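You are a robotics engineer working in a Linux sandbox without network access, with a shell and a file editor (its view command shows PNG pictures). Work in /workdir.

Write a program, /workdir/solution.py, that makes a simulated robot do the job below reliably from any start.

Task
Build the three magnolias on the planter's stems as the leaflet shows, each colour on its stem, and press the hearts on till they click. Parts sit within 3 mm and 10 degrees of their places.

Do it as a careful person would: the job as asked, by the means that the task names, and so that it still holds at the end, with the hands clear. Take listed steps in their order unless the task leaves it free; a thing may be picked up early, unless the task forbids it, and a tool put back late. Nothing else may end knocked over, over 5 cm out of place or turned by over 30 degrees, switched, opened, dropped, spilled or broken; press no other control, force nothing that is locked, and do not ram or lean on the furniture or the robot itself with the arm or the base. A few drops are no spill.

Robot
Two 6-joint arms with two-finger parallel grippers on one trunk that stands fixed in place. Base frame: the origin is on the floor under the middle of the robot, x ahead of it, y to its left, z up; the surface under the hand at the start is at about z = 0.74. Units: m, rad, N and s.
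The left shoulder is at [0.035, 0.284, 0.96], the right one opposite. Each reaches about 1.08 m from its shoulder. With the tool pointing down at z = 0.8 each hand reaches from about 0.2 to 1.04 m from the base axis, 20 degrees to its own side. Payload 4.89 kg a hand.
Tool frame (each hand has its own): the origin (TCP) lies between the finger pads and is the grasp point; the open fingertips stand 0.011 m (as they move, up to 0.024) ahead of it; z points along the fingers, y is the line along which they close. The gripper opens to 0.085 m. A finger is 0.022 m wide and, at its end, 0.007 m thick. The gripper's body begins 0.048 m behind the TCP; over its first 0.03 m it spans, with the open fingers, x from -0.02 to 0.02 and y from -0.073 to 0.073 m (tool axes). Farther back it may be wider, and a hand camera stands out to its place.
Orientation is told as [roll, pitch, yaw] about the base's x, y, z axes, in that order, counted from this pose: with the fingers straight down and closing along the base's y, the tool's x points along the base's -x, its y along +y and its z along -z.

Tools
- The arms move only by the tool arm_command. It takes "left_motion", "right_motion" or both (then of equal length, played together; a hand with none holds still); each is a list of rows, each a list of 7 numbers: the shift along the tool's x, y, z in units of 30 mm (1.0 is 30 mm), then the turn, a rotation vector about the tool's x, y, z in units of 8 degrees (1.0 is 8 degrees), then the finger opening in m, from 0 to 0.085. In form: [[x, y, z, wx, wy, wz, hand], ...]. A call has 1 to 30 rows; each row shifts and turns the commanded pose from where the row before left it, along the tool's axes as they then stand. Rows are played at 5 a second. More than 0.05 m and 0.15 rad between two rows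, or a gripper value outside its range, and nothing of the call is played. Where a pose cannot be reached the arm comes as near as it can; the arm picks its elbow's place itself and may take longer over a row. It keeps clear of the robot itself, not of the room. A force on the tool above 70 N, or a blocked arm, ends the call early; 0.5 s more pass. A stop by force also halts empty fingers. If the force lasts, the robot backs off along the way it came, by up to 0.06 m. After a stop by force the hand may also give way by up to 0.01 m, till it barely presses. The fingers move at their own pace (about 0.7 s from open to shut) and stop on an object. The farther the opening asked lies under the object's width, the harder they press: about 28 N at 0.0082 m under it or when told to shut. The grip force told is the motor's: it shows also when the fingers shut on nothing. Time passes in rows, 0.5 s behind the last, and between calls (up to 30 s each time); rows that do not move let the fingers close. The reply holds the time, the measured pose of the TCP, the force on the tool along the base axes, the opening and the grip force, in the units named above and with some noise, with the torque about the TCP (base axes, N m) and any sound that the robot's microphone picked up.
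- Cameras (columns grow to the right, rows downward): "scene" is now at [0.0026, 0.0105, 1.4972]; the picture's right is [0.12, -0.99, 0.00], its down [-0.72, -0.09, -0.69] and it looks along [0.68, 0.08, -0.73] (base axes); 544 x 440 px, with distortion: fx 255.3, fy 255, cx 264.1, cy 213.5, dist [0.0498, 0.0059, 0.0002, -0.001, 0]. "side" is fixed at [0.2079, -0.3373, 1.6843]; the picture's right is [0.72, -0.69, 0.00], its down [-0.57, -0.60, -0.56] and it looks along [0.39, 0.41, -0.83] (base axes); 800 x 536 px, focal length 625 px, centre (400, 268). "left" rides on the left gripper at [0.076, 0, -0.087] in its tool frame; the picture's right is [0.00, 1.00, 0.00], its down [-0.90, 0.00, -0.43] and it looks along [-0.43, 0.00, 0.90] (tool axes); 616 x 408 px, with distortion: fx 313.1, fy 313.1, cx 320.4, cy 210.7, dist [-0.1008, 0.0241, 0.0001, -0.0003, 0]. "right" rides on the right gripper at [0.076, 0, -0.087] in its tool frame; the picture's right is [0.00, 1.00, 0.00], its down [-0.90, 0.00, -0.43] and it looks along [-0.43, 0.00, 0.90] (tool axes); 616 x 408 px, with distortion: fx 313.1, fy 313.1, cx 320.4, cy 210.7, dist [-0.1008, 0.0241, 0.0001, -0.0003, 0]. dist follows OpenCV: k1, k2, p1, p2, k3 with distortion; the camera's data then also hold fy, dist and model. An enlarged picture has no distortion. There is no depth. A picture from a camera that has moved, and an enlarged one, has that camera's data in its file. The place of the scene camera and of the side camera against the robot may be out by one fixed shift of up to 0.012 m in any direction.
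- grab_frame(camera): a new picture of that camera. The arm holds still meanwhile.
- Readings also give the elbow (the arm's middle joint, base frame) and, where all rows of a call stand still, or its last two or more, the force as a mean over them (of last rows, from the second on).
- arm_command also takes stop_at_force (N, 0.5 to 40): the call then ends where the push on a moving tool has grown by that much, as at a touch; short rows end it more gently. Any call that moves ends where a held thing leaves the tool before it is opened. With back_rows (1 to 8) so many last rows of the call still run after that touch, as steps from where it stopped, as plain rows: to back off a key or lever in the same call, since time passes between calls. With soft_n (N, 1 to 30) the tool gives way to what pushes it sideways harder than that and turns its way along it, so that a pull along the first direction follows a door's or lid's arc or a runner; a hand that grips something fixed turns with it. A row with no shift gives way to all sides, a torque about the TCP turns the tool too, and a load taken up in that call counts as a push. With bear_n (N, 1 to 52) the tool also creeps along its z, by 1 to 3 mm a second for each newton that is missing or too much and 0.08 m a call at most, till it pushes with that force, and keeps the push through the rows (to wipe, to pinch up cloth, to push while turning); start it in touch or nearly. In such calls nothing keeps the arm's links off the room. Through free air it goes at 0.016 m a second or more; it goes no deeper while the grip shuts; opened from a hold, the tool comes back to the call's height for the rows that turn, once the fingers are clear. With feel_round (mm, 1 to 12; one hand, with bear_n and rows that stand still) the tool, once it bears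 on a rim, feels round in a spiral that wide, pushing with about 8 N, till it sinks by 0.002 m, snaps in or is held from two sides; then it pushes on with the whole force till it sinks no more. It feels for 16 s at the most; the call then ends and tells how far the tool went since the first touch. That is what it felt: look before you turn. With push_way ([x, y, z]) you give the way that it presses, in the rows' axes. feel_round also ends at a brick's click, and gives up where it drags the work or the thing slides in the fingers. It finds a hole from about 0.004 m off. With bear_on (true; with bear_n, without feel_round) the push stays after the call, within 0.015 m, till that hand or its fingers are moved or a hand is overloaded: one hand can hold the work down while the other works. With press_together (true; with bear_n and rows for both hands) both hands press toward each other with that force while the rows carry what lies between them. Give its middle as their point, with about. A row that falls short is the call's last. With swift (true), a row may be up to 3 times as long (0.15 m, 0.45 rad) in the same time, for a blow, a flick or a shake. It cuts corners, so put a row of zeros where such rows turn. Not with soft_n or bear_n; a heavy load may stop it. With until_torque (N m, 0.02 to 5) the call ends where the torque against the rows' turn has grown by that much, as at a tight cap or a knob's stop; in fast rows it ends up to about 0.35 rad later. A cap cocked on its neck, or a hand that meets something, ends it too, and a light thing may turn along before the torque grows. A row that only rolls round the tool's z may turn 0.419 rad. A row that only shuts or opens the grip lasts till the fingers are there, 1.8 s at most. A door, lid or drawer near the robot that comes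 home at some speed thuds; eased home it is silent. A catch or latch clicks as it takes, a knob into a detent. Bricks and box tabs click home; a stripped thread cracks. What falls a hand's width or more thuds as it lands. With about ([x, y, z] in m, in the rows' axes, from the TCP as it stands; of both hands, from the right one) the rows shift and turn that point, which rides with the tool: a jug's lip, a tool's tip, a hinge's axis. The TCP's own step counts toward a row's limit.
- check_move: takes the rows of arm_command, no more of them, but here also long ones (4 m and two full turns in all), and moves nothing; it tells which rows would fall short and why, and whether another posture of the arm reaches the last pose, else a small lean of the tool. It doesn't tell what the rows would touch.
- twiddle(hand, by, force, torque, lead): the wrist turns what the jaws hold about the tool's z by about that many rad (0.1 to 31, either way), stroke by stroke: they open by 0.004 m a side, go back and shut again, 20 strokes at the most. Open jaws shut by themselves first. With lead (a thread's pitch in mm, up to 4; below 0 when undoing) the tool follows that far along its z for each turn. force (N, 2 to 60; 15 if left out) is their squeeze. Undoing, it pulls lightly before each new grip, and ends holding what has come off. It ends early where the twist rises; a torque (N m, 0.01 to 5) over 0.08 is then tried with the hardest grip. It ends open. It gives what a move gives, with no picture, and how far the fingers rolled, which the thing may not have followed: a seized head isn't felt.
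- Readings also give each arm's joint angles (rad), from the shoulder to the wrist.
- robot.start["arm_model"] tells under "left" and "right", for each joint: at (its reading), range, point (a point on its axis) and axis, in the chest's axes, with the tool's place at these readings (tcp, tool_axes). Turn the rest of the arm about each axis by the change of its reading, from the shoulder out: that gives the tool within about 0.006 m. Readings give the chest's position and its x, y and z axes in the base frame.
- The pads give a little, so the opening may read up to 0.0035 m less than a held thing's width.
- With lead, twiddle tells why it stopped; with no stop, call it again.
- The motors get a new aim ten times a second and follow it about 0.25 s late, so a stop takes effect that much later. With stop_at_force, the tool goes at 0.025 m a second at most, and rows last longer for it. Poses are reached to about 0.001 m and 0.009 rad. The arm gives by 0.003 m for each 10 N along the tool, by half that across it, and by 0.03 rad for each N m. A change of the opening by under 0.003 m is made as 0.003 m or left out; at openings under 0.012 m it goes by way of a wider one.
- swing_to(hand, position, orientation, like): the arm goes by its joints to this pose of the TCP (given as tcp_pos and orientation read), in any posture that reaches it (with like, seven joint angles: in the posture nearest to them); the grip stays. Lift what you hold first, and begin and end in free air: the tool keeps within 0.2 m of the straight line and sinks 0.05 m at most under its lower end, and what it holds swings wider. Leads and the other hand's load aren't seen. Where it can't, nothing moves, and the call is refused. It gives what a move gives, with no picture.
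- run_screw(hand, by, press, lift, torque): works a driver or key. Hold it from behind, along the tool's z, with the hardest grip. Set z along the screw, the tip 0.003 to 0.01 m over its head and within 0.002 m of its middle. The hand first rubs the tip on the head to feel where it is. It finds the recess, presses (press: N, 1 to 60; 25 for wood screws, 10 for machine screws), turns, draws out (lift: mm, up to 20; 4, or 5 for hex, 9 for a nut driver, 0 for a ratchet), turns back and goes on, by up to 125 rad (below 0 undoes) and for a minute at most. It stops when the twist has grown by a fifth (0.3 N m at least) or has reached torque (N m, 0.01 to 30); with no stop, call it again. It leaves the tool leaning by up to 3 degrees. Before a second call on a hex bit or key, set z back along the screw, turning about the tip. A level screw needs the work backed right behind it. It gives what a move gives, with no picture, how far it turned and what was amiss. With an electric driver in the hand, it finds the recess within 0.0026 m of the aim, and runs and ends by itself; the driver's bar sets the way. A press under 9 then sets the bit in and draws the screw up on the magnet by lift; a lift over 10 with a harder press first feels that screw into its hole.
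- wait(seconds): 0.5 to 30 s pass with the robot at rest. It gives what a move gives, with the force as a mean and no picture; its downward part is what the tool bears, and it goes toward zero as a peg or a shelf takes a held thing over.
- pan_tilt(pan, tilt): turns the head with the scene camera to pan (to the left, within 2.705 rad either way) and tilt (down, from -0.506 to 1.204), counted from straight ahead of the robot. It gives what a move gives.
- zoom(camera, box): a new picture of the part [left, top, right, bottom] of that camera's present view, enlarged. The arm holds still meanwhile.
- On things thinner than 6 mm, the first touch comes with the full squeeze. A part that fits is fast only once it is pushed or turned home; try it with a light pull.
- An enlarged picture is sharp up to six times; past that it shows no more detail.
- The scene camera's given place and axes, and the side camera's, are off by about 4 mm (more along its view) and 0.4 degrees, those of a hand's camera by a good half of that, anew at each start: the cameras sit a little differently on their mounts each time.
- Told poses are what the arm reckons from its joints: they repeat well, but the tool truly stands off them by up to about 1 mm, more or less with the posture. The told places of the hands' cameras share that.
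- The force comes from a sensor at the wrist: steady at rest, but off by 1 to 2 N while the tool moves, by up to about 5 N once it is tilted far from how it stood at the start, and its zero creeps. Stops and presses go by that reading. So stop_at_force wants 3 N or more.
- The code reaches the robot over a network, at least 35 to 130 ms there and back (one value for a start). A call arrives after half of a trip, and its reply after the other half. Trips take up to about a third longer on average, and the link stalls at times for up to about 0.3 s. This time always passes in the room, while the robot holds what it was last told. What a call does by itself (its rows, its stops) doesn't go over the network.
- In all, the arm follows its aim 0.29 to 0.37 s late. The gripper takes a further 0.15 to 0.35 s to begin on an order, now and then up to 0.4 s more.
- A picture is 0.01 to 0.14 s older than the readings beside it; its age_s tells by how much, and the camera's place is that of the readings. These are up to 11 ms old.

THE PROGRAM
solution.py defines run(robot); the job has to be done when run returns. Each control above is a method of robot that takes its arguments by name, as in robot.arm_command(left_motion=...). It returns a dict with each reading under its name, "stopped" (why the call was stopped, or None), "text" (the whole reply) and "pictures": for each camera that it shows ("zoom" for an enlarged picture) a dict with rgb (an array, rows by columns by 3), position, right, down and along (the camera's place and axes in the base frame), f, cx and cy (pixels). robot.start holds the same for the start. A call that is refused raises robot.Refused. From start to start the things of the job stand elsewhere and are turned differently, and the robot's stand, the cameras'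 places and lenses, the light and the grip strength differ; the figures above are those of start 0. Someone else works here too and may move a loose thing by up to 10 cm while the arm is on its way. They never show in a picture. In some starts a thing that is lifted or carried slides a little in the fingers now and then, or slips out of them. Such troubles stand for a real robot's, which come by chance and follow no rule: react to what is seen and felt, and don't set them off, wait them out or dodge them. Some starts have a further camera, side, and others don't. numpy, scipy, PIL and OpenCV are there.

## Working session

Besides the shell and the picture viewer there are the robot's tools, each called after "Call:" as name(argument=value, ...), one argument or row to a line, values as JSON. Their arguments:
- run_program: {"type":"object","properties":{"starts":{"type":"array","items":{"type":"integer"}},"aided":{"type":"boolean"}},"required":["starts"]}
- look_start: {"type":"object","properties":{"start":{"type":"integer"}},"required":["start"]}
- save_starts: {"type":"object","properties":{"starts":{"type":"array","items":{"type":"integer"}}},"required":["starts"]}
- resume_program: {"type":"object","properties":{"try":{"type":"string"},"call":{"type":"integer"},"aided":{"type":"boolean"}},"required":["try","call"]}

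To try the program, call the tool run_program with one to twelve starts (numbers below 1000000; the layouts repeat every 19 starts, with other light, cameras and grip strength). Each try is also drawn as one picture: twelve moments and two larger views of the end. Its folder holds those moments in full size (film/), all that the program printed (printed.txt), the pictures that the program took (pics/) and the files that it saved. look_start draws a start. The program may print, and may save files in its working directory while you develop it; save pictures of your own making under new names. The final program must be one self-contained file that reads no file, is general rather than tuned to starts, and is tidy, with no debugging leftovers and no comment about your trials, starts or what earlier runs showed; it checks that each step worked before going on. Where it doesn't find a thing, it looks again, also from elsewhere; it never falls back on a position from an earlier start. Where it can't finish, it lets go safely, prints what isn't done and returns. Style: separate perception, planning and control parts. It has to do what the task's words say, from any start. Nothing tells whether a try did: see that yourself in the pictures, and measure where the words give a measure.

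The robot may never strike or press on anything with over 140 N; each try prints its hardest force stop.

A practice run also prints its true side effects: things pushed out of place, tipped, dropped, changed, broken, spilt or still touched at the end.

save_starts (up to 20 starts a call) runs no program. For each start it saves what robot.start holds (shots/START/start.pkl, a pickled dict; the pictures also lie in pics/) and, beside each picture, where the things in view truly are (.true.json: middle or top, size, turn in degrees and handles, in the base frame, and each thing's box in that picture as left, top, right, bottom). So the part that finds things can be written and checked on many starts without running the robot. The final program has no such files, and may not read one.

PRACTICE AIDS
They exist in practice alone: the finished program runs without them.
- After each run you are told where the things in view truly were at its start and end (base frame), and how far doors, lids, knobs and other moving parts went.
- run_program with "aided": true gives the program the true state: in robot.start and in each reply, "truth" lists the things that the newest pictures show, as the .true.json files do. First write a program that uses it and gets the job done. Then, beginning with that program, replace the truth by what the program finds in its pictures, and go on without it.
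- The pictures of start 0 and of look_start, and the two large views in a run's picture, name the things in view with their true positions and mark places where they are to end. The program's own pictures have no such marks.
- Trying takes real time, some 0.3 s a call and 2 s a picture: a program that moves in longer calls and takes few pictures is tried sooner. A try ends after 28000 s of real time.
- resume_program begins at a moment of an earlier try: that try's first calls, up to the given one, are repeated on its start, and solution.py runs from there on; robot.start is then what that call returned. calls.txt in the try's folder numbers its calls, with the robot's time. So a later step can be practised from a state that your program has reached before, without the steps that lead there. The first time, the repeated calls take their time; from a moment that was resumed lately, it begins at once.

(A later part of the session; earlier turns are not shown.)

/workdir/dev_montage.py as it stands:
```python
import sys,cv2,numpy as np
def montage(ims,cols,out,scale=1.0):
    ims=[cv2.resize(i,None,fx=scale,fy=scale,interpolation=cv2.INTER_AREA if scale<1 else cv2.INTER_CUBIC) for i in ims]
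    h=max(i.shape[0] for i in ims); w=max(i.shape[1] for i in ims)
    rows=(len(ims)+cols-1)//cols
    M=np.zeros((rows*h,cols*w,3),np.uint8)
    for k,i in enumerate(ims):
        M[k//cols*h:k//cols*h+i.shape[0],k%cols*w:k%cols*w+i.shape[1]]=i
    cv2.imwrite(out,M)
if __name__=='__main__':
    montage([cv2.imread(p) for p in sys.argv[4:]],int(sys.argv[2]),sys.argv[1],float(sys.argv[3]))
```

View /workdir/v/a.png

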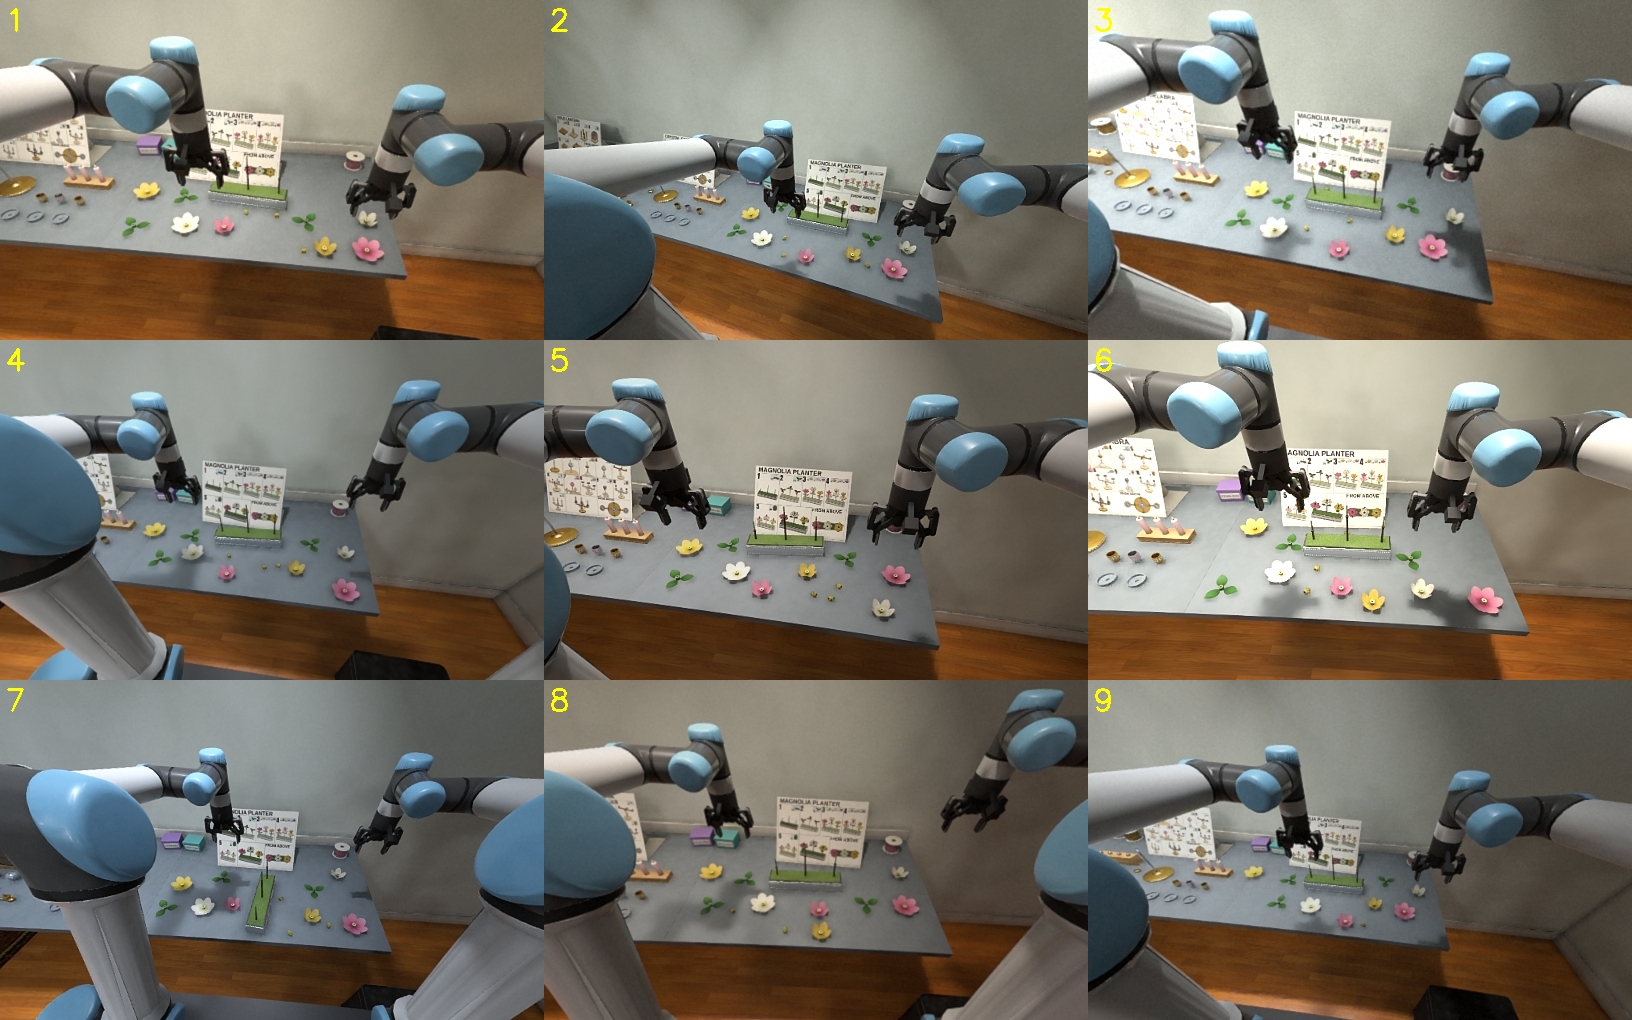

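View /workdir/v/b.png

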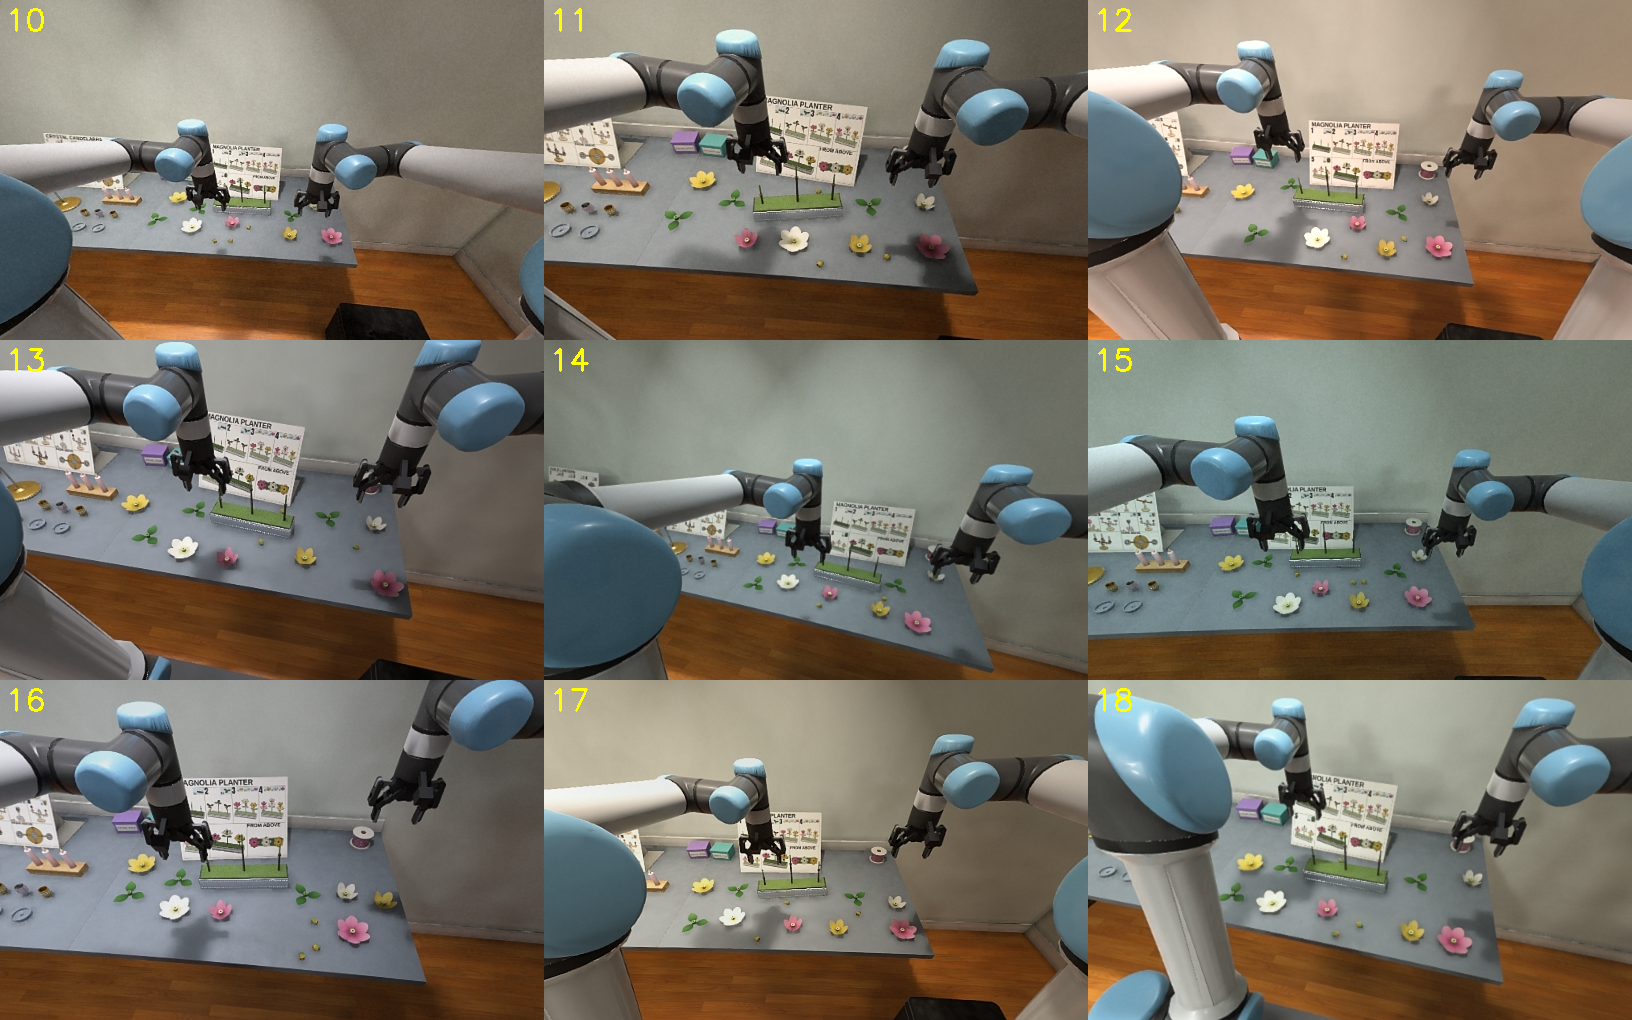

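```bash
cd /workdir; cat > devlib.py <<'E'
import numpy as np, cv2, time, pickle
from scipy.spatial.transform import Rotation as Rot
R0=np.diag([-1.,1.,-1.])
def rmat(o): return Rot.from_euler('xyz',o).as_matrix()@R0
def rpy(R): return Rot.from_matrix(R@R0.T).as_euler('xyz')
def down(yaw=0,pitch=0,roll=0): return rmat([roll,pitch,yaw])
class Arm:
    def __init__(s,robot,name):
        s.r=robot;s.n=name;s.last=robot.start
        s.p=np.array(robot.start[name+'_tcp_pos']);s.R=rmat(robot.start[name+'_orientation']);s.g=min(0.085,robot.start[name+'_finger_gap'])
    def meas(s): return np.array(s.last[s.n+'_tcp_pos']),rmat(s.last[s.n+'_orientation'])
    def rows(s,p,R,g,step=0.045,turn=0.14):
        p=np.array(p,float)
        rv=Rot.from_matrix(s.R.T@R).as_rotvec()
        n=int(max(1,np.ceil(np.linalg.norm(p-s.p)/step),np.ceil(np.linalg.norm(rv)/turn)))
        out=[];Rc=s.R
        for i in range(n):
            out.append([*(Rc.T@(p-s.p)/n/0.03),*(rv/n/np.radians(8)),g])
            Rc=Rc@Rot.from_rotvec(rv/n).as_matrix()
        return [[float(v) for v in r] for r in out]
    def go(s,p=None,R=None,g=None,step=0.045,turn=0.14,hold=0,**kw):
        p=s.p if p is None else np.array(p,float);R=s.R if R is None else R;g=s.g if g is None else g
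        rows=s.rows(p,R,g,step,turn)+[[0,0,0,0,0,0,g]]*hold
        for i in range(0,len(rows),30):
            s.last=s.r.arm_command(**{s.n+'_motion':rows[i:i+30]},**kw)
            if s.last['stopped']: break
        s.g=g
        if s.last['stopped'] or kw: s.p,s.R=s.meas()
        else: s.p,s.R=p,R
        pm,Rm=s.meas()
        print(s.n,'go',np.round(p,4),'->',pm,np.round(np.degrees(rpy(Rm)),1),'F',s.last[s.n+'_ft_force'],'gap',s.last[s.n+'_finger_gap'],s.last[s.n+'_gripper_force'],s.last['stopped'] or '', s.last.get('sound',''))
        return s.last
    def pic(s): return s.r.grab_frame(camera=s.n)['pictures'][s.n]
def project(c,P):
    P=np.atleast_2d(P)-c['position']
    x=P@c['right'];y=P@c['down'];z=P@c['along']
    x=x/z;y=y/z
    if 'dist' in c and c['dist'] is not None:
        k1,k2,p1,p2,k3=c['dist'];r2=x*x+y*y;k=1+k1*r2+k2*r2*r2+k3*r2**3
        x,y=x*k+2*p1*x*y+p2*(r2+2*x*x),y*k+p1*(r2+2*y*y)+2*p2*x*y
    return np.stack([c['f']*x+c['cx'],c.get('fy',c['f'])*y+c['cy']],1)
CAMP=np.array([0.076,0,-0.087]);CAMR=np.array([[0,1,0],[-0.9023,0,-0.4312],[-0.4312,0,0.9023]]).T
def look_pose(target,dist,yaw,elev):
    """tool pose whose camera looks at target from dist, heading yaw, looking down by elev"""
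    pitch=-(np.pi/2-elev-np.radians(25.5))
    R=Rot.from_euler('z',yaw).as_matrix()@Rot.from_euler('y',pitch).as_matrix()@R0
    cam=np.array(target)-dist*(R@CAMR[:,2])
    return cam-R@CAMP,R
E
cat > mk.sh <<'E'
#!/bin/sh
cat devlib.py "$1" > solution.py
E
chmod +x mk.sh
cat > e1.py <<'E'
def run(robot):
    L=Arm(robot,'left');Rr=Arm(robot,'right')
    print(robot.start.get('truth'))
    r=robot.zoom(camera='side',box=[370,0,630,240]); print(r['text'], {k:v for k,v in r['pictures']['zoom'].items() if k!='rgb'}, r['pictures']['zoom']['rgb'].shape)
    p,R=look_pose([0.90,0.21,0.85],0.36,0,np.radians(40))
    r=L.go(p+[0,0,0.03],R); print(r['text'],r.keys(),r['pictures'].keys())
    L.pic()
    for b in ([150,40,330,160],[300,40,480,160],[150,140,330,260],[300,140,480,260]):
        robot.zoom(camera='left',box=b)
    for P in ([0.596,-0.305,0.75],[0.539,-0.158,0.75],[0.739,-0.131,0.745],[0.505,0.03,0.748]):
        for el in (90,45):
            p,R=look_pose(P,0.18,0,np.radians(el))
            if P[1]>0: L.go([0.5,0.4,1.05],down())
            Rr.go(p,R)
            Rr.pic()
            robot.zoom(camera='right',box=[200,130,440,290])
        Rr.go(Rr.p+[0,0,0.1])
E
./mk.sh e1.py
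```

```text
(no output)
```

Call:
run_program(
  starts=[0],
  aided=true,
)

```text
start 0: the program ran to its end; ended at 29 s after 37 calls; force stops 0; side effects: none; picture: runs/002_start0/film.png
truly, at the start (base frame, m): mirrored planter middle [0.707, 0.149, 0.847], turned -76.0 degrees; leaf trio middle [0.571, 0.527, 0.746], turned -90.0 degrees; large petal ring middle [0.596, -0.305, 0.751], turned 93.0 degrees; small petal ring middle [0.54, 0.257, 0.754], turned 19.0 degrees; leaf trio middle [0.739, -0.131, 0.746], turned -50.0 degrees; large petal ring middle [0.618, 0.39, 0.751], turned -166.0 degrees; small petal ring middle [0.717, -0.291, 0.754], turned 77.0 degrees; leaf trio middle [0.796, 0.399, 0.746], turned -14.0 degrees; large petal ring middle [0.715, 0.569, 0.751], turned -157.0 degrees; small petal ring middle [0.539, -0.158, 0.754], turned -81.0 degrees; flower heart middle [0.494, 0.436, 0.748], turned -94.0 degrees; flower heart middle [0.502, 0.051, 0.748], turned 172.0 degrees; flower heart middle [0.51, 0.012, 0.748], turned -153.0 degrees; rhinestone trim spool middle [1.05, -0.3, 0.768], turned -90.0 degrees
truly, at the end (base frame, m): mirrored planter middle [0.707, 0.149, 0.847], turned -76.0 degrees; leaf trio middle [0.571, 0.527, 0.746], turned -90.0 degrees; large petal ring middle [0.596, -0.305, 0.751], turned 93.0 degrees; small petal ring middle [0.54, 0.257, 0.754], turned 19.0 degrees; leaf trio middle [0.739, -0.131, 0.746], turned -50.0 degrees; large petal ring middle [0.618, 0.39, 0.751], turned -166.0 degrees; small petal ring middle [0.717, -0.291, 0.754], turned 77.0 degrees; leaf trio middle [0.796, 0.399, 0.746], turned -14.0 degrees; large petal ring middle [0.715, 0.569,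 0.751], turned -157.0 degrees; small petal ring middle [0.539, -0.158, 0.754], turned -81.0 degrees; flower heart middle [0.494, 0.436, 0.748], turned -94.0 degrees; flower heart middle [0.502, 0.051, 0.748], turned 172.0 degrees; flower heart middle [0.51, 0.012, 0.748], turned -153.0 degrees
0.0, 0.1]
right_ft_torque: [-0.01, 0.04, 0.0]
right_finger_gap: 0.0852
right_gripper_force: 0.0
right_joint angles: [0.0, 0.325, 0.0, 1.543, 1.866, 1.571, 0.002]
right_elbow: [0.1951, -0.4131, 1.363]
left joints allow a turn about the tool's z of: [3.142, -2.793]
chest position: [0.0, 0.0001, 0.9598]
chest axes: [[1.0, 0.0, 0.0], [0.0, 1.0, 0.0], [0.0, 0.0, 1.0]]
head pan, tilt: [0.117, 0.812] dict_keys(['stopped', 'text', 'clock', 'left_tcp_pos', 'left_orientation', 'left_ft_force', 'left_ft_torque', 'left_finger_gap', 'left_gripper_force', 'left_joint angles', 'left_elbow', 'right_tcp_pos', 'right_orientation', 'right_ft_force', 'right_ft_torque', 'right_finger_gap', 'right_gripper_force', 'right_joint angles', 'right_elbow', "left joints allow a turn about the tool's z of", 'chest position', 'chest axes', 'head pan, tilt', 'truth', 'pictures']) dict_keys([])
right go [ 0.627  -0.305   0.8188] -> [ 0.6264 -0.3051  0.8194] [-0.1 25.5 -0.1] F [1.1, -1.0, 0.6] gap 0.0852 0.0  
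right go [ 0.5693 -0.305   0.8205] -> [ 0.5695 -0.305   0.8204] [ -0.2 -19.6  -0.1] F [0.0, 0.6, -0.3] gap 0.0852 0.1  
right go [ 0.5693 -0.305   0.9205] -> [ 0.5696 -0.3052  0.9207] [ -0.3 -19.5  -0.1] F [-0.3, 0.8, -0.8] gap 0.0852 0.1  
right go [ 0.57   -0.158   0.8188] -> [ 0.5696 -0.1581  0.8192] [-0.1 25.5  0.1] F [1.0, -1.1, 0.8] gap 0.0852 0.1  
right go [ 0.5123 -0.158   0.8205] -> [ 0.5117 -0.1583  0.8207] [  0.  -19.4  -0.1] F [-0.6, 0.7, -0.7] gap 0.0852 0.1  
right go [ 0.5123 -0.158   0.9205] -> [ 0.512  -0.1584  0.9203] [  0.  -19.4  -0.1] F [-0.4, 0.8, -1.1] gap 0.0852 0.0  
right go [ 0.77   -0.131   0.8138] -> [ 0.77   -0.1306  0.8135] [-0.1 25.7  0. ] F [0.6, -0.8, 0.4] gap 0.0852 0.1  
right go [ 0.7123 -0.131   0.8155] -> [ 0.7118 -0.1304  0.8152] [ -0.2 -19.5   0.2] F [-0.1, 1.1, -0.6] gap 0.0852 0.1  
right go [ 0.7123 -0.131   0.9155] -> [ 0.7123 -0.1305  0.9146] [ -0.2 -19.4   0.2] F [-0.6, 1.1, -1.2] gap 0.0852 0.0  
left go [0.5  0.4  1.05] -> [0.5    0.399  1.0496] [-0.3 -0.3 -0.2] F [0.3, -1.1, -0.2] gap 0.0852 0.0  
right go [0.536  0.03   0.8168] -> [0.5352 0.0302 0.8164] [-0.3 25.2  0.1] F [1.6, -0.7, 0.5] gap 0.0852 0.0  
left go [0.5  0.4  1.05] -> [0.5003 0.3997 1.0498] [-0.1  0.  -0.2] F [0.4, -0.3, 0.3] gap 0.0852 0.1  
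right go [0.4783 0.03   0.8185] -> [0.4778 0.0296 0.8181] [  0.2 -19.2   0.1] F [-0.6, 1.1, -0.8] gap 0.0852 0.1  
right go [0.4783 0.03   0.9185] -> [0.4783 0.0297 0.9189] [  0.2 -19.2   0.2] F [-0.6, 0.7, -1.3] gap 0.0852 0.1
```

```bash
cd /workdir; ls runs/002_start0 runs/002_start0/pics; cat runs/002_start0/calls.txt | cut -c1-200| head -20; head -c 6000 runs/002_start0/printed.txt | tail -c 3000; python3 -c "
import cv2,glob
for f in sorted(glob.glob('runs/002_start0/pics/*.png')): print(f,cv2.imread(f).shape)"
```

```text
runs/002_start0:
calls.txt
film
film.png
pics
printed.txt
solution.py

runs/002_start0/pics:
000_left.json
000_left.png
000_right.json
000_right.png
000_scene.json
000_scene.png
000_side.json
000_side.png
001_zoom.json
001_zoom.png
003_left.json
003_left.png
004_zoom.json
004_zoom.png
005_zoom.json
005_zoom.png
006_zoom.json
006_zoom.png
007_zoom.json
007_zoom.png
009_right.json
009_right.png
010_zoom.json
010_zoom.png
013_right.json
013_right.png
014_zoom.json
014_zoom.png
017_right.json
017_right.png
018_zoom.json
018_zoom.png
021_right.json
021_right.png
022_zoom.json
022_zoom.png
025_right.json
025_right.png
026_zoom.json
026_zoom.png
029_right.json
029_right.png
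030_zoom.json
030_zoom.png
035_right.json
035_right.png
036_zoom.json
036_zoom.png
039_right.json
039_right.png
040_zoom.json
040_zoom.png
1 0.1 s zoom
2 1.9 s arm_command
3 2.0 s grab_frame
4 2.1 s zoom
5 2.4 s zoom
6 2.5 s zoom
7 2.7 s zoom
8 4.4 s arm_command
9 4.5 s grab_frame
10 4.6 s zoom
11 6.6 s arm_command
12 6.7 s grab_frame
13 6.8 s zoom
14 8.2 s arm_command
15 10.1 s arm_command
16 10.2 s grab_frame
17 10.3 s zoom
18 12.3 s arm_command
19 12.4 s grab_frame
20 12.5 s zoom
1   1.0636] -> [0.7299 0.2095 1.0634] [  0.  -24.2   0. ] F [0.2, 0.1, 1.0] gap 0.0852 0.1  
clock: 1.9
left_tcp_pos: [0.7299, 0.2095, 1.0634]
left_orientation: [0.0, -0.422, 0.0]
left_ft_force: [0.2, 0.1, 1.0]
left_ft_torque: [-0.01, 0.04, 0.03]
left_finger_gap: 0.0852
left_gripper_force: 0.1
left_joint angles: [0.131, 0.309, 0.0, 1.576, 2.304, 1.625, 0.119]
left_elbow: [0.187, 0.3959, 1.3652]
right_tcp_pos: [0.6695, -0.286, 1.0058]
right_orientation: [0.0, 0.002, -0.002]
right_ft_force: [0.3, 0.0, 0.1]
right_ft_torque: [-0.01, 0.04, 0.0]
right_finger_gap: 0.0852
right_gripper_force: 0.0
right_joint angles: [0.0, 0.325, 0.0, 1.543, 1.866, 1.571, 0.002]
right_elbow: [0.1951, -0.4131, 1.363]
left joints allow a turn about the tool's z of: [3.142, -2.793]
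chest position: [0.0, 0.0001, 0.9598]
chest axes: [[1.0, 0.0, 0.0], [0.0, 1.0, 0.0], [0.0, 0.0, 1.0]]
head pan, tilt: [0.117, 0.812] dict_keys(['stopped', 'text', 'clock', 'left_tcp_pos', 'left_orientation', 'left_ft_force', 'left_ft_torque', 'left_finger_gap', 'left_gripper_force', 'left_joint angles', 'left_elbow', 'right_tcp_pos', 'right_orientation', 'right_ft_force', 'right_ft_torque', 'right_finger_gap', 'right_gripper_force', 'right_joint angles', 'right_elbow', "left joints allow a turn about the tool's z of", 'chest position', 'chest axes', 'head pan, tilt', 'truth', 'pictures']) dict_keys([])
right go [ 0.627  -0.305   0.8188] -> [ 0.6264 -0.3051  0.8194] [-0.1 25.5 -0.1] F [1.1, -1.0, 0.6] gap 0.0852 0.0  
right go [ 0.5693 -0.305   0.8205] -> [ 0.5695 -0.305   0.8204] [ -0.2 -19.6  -0.1] F [0.0, 0.6, -0.3] gap 0.0852 0.1  
right go [ 0.5693 -0.305   0.9205] -> [ 0.5696 -0.3052  0.9207] [ -0.3 -19.5  -0.1] F [-0.3, 0.8, -0.8] gap 0.0852 0.1  
right go [ 0.57   -0.158   0.8188] -> [ 0.5696 -0.1581  0.8192] [-0.1 25.5  0.1] F [1.0, -1.1, 0.8] gap 0.0852 0.1  
right go [ 0.5123 -0.158   0.8205] -> [ 0.5117 -0.1583  0.8207] [  0.  -19.4  -0.1] F [-0.6, 0.7, -0.7] gap 0.0852 0.1  
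right go [ 0.5123 -0.158   0.9205] -> [ 0.512  -0.1584  0.9203] [  0.  -19.4  -0.1] F [-0.4, 0.8, -1.1] gap 0.0852 0.0  
right go [ 0.77   -0.131   0.8138] -> [ 0.77   -0.1306  0.8135] [-0.1 25.7  0. ] F [0.6, -0.8, 0.4] gap 0.0852 0.1  
right go [ 0.7123 -0.131   0.8155] -> [ 0.7118 -0.1304  0.8152] [ -0.2 -19.5   0.2] F [-0.1, 1.1, -0.6] gap 0.0852 0.1  
right go [ 0.7123 -0.131   0.9155] -> [ 0.7123 -0.1305  0.9146] [ -0.2 -19.4   0.2] F [-0.6, 1.1, -1.2] gap 0.0852 0.0  
left go [0.5  0.4  1.05] -> [0.5    0.399  1.0496] [-0.3 -0.3 -0.2] F [0.3, -1.1, -0.2] gap 0.0852 0.0  
right go [0.536  0.03   0.8168] -> [0.5352 0.0302 0.8164] [-0.3 25.2  0.1] F [1.6, -0.7, 0.5] gap 0.0852 0.0  
left go [0.5  0.4  1.05] -> [0.5003 0.3997 1.0498] [-0.1  0.  -0.2] F [0.4, -0.3, 0.3] gap 0.0852 0.1  
right go [0.4783 0.03   0.8185] -> [0.4778 0.0296 0.8181] [  0.2 -19.2   0.1] F [-0.6, 1.1, -0.8] gap 0.0852 0.1  
right go [0.4783 0.03   0.9185] -> [0.4783 0.0297 0.9189] [  0.2 -19.2   0.2] F [-0.6, 0.7, -1.3] gap 0.0852 0.1  
runs/002_start0/pics/000_left.png (408, 616, 3)
runs/002_start0/pics/000_right.png (408, 616, 3)
runs/002_start0/pics/000_scene.png (440, 544, 3)
runs/002_start0/pics/000_side.png (536, 800, 3)
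runs/002_start0/pics/001_zoom.png (536, 800, 3)
runs/002_start0/pics/003_left.png (408, 616, 3)
runs/002_start0/pics/004_zoom.png (411, 616, 3)
runs/002_start0/pics/005_zoom.png (411, 616, 3)
runs/002_start0/pics/006_zoom.png (411, 616, 3)
runs/002_start0/pics/007_zoom.png (411, 616, 3)
runs/002_start0/pics/009_right.png (408, 616, 3)
runs/002_start0/pics/010_zoom.png (411, 616, 3)
runs/002_start0/pics/013_right.png (408, 616, 3)
runs/002_start0/pics/014_zoom.png (411, 616, 3)
runs/002_start0/pics/017_right.png (408, 616, 3)
runs/002_start0/pics/018_zoom.png (411, 616, 3)
runs/002_start0/pics/021_right.png (408, 616, 3)
runs/002_start0/pics/022_zoom.png (411, 616, 3)
runs/002_start0/pics/025_right.png (408, 616, 3)
runs/002_start0/pics/026_zoom.png (411, 616, 3)
runs/002_start0/pics/029_right.png (408, 616, 3)
runs/002_start0/pics/030_zoom.png (411, 616, 3)
runs/002_start0/pics/035_right.png (408, 616, 3)
runs/002_start0/pics/036_zoom.png (411, 616, 3)
runs/002_start0/pics/039_right.png (408, 616, 3)
runs/002_start0/pics/040_zoom.png (411, 616, 3)
```

```bash
cd /workdir; P=runs/002_start0/pics; python3 dev_montage.py v/a.png 2 1.2 $P/003_left.png $P/001_zoom.png $P/004_zoom.png $P/005_zoom.png $P/006_zoom.png $P/007_zoom.png;  python3 dev_montage.py v/b.png 3 1 $P/010_zoom.png $P/014_zoom.png $P/018_zoom.png $P/022_zoom.png $P/026_zoom.png $P/030_zoom.png $P/036_zoom.png $P/040_zoom.png $P/039_right.png; cat $P/010_zoom.json
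```

```text
{"position": [0.5957, -0.306, 0.9302], "right": [0.0001, 1.0, -0.002], "down": [1.0, -0.0001, 0.0015], "along": [0.0015, -0.002, -1.0], "f": 786.4, "cx": 308.9, "cy": 207.0, "age_s": 0.053}
```

View /workdir/v/a.png

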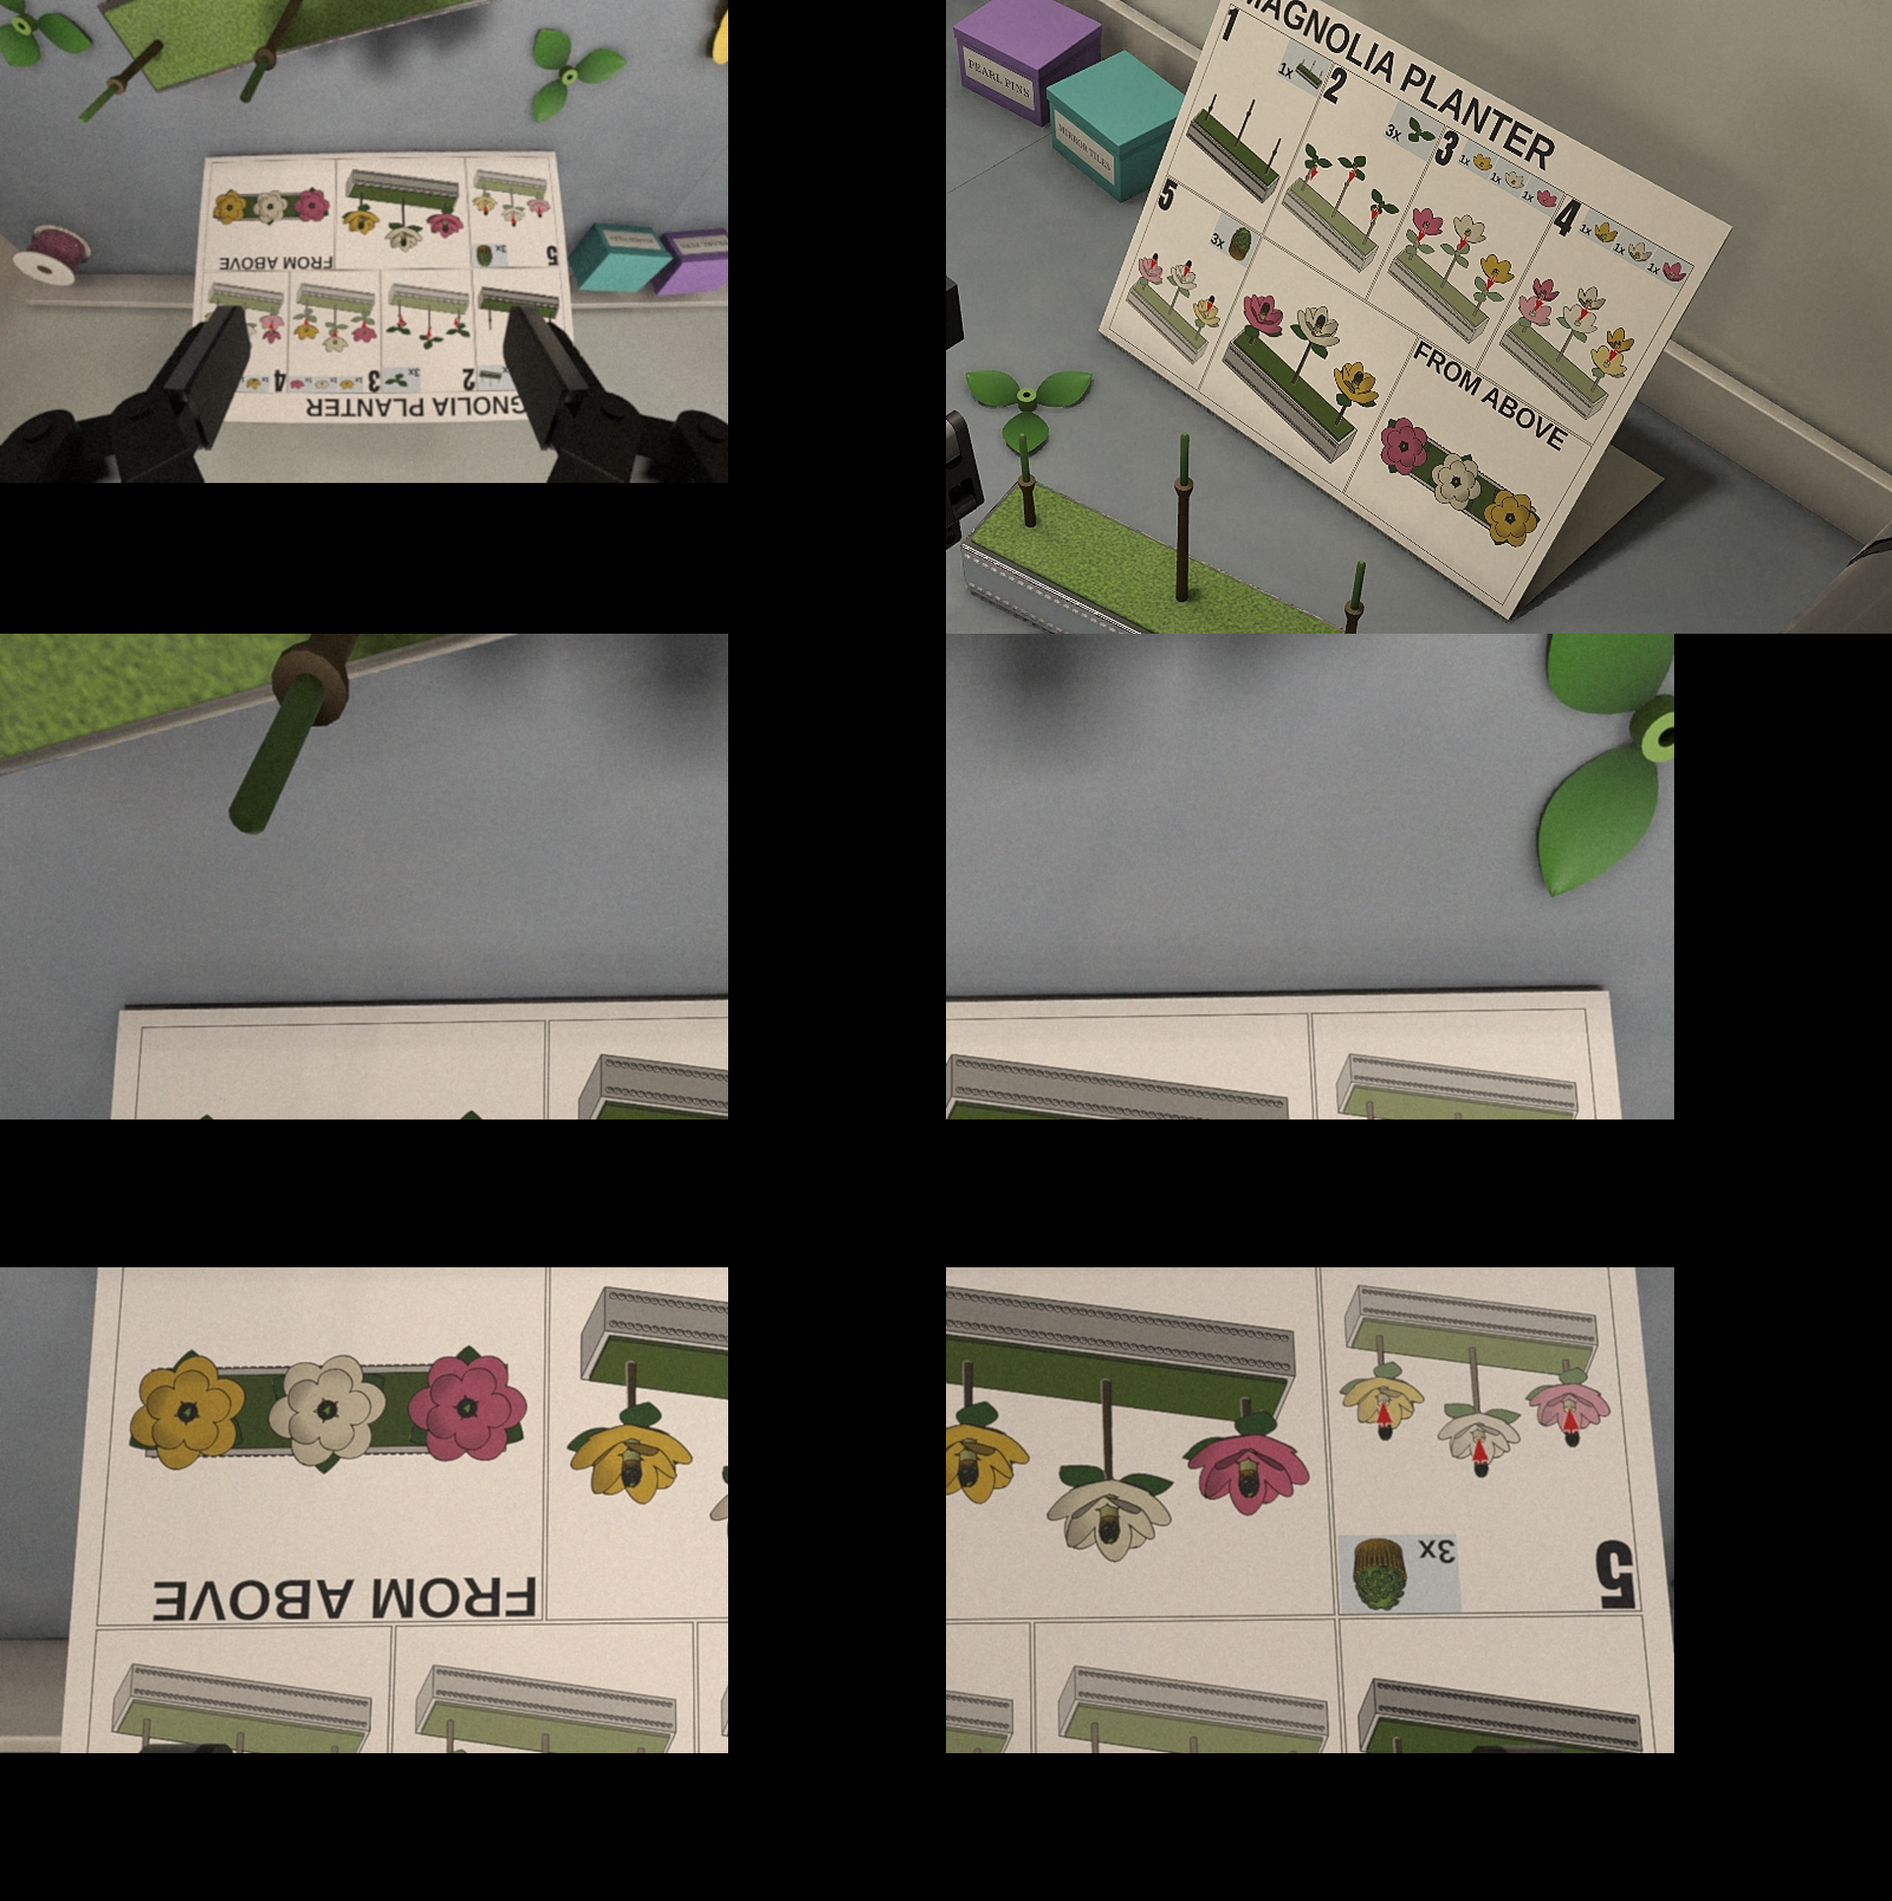

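View /workdir/v/b.png

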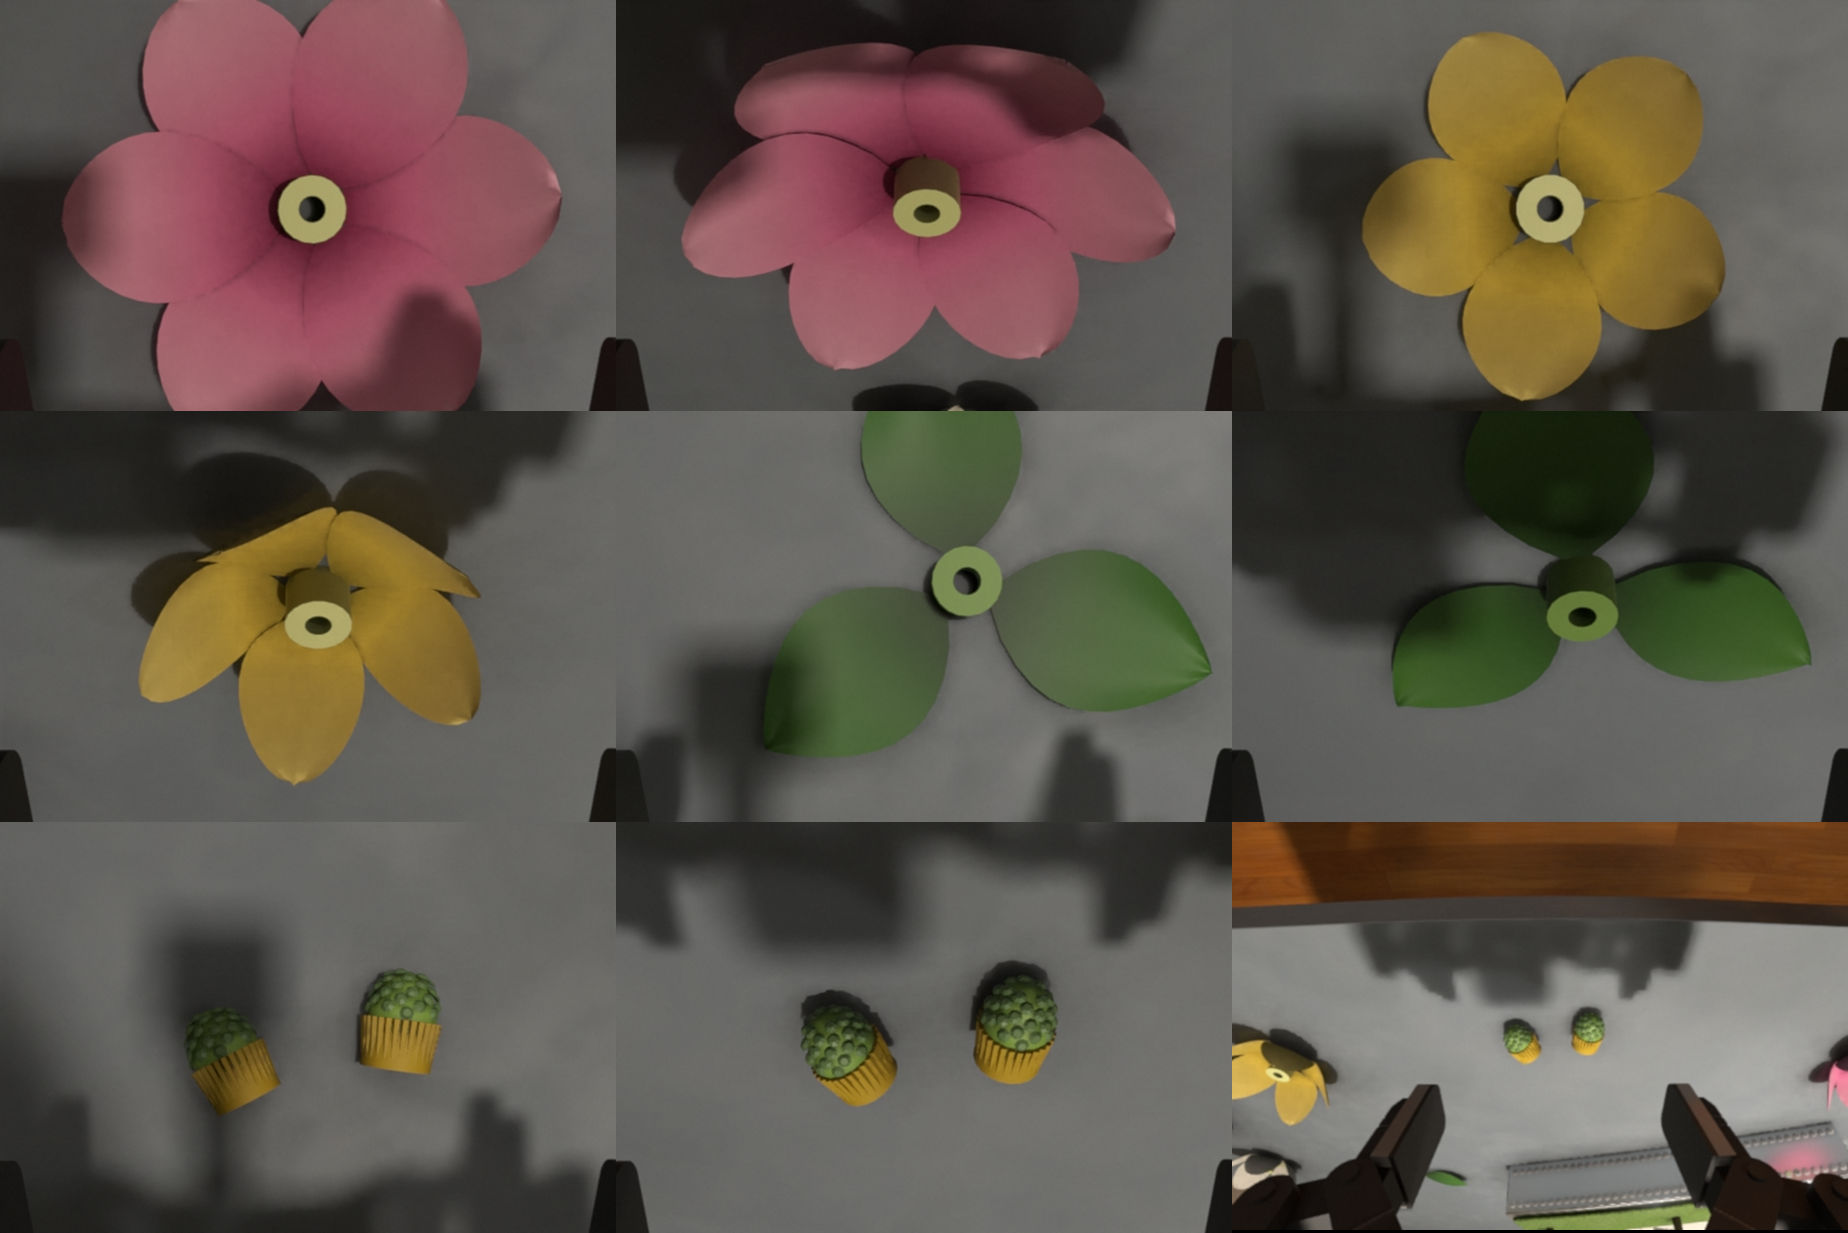

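```bash
cd /workdir; python3 - <<'E'
import json,pickle,glob,cv2,numpy as np
from dev_montage import montage
from devlib import project
ims=[]
for s in range(19):
    d=pickle.load(open(f'shots/{s}/start.pkl','rb'))
    th={}
    for f in glob.glob(f'shots/{s}/pics/*.true.json'):
        for t in json.load(open(f))['things']:
            th[t['name']]=t
    if 'magnolia leaflet' in th: print(s,th['magnolia leaflet'], th['mirrored planter']['centre'])
    c=d['pictures']['side'];P=np.array(th['mirrored planter']['centre'])+[0.1,0,0]
    u=project(c,P)[0].astype(int)
    im=cv2.copyMakeBorder(c['rgb'][...,::-1],200,200,200,200,0)[u[1]+200-130:u[1]+200+130,u[0]+200-160:u[0]+200+160].copy()
    cv2.putText(im,str(s),(5,30),0,1,(0,255,255),2); ims.append(im)
montage(ims,5,'v/a.png')
E
```

```text
4 {'name': 'magnolia leaflet', 'centre': [0.949, 0.268, 0.873], 'size': [0.42, 0.193, 0.265], 'yaw': -93.0, 'tilt': 0, 'foot_top_z': [0.74, 1.005], 'box': [84, 278, 384, 437]} [0.754, 0.206, 0.847]
7 {'name': 'magnolia leaflet', 'centre': [0.93, 0.137, 0.873], 'size': [0.42, 0.193, 0.265], 'yaw': -92.0, 'tilt': 0, 'foot_top_z': [0.74, 1.005], 'box': [29, 235, 443, 435]} [0.584, 0.076, 0.847]
17 {'name': 'magnolia leaflet', 'centre': [1.051, 0.185, 0.873], 'size': [0.42, 0.193, 0.265], 'yaw': -89.0, 'tilt': 0, 'foot_top_z': [0.74, 1.005], 'box': [185, 313, 473, 434]} [0.814, 0.108, 0.847]
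18 {'name': 'magnolia leaflet', 'centre': [0.919, 0.273, 0.873], 'size': [0.42, 0.193, 0.265], 'yaw': -93.0, 'tilt': 0, 'foot_top_z': [0.74, 1.005], 'box': [67, 233, 465, 434]} [0.683, 0.197, 0.847]
```

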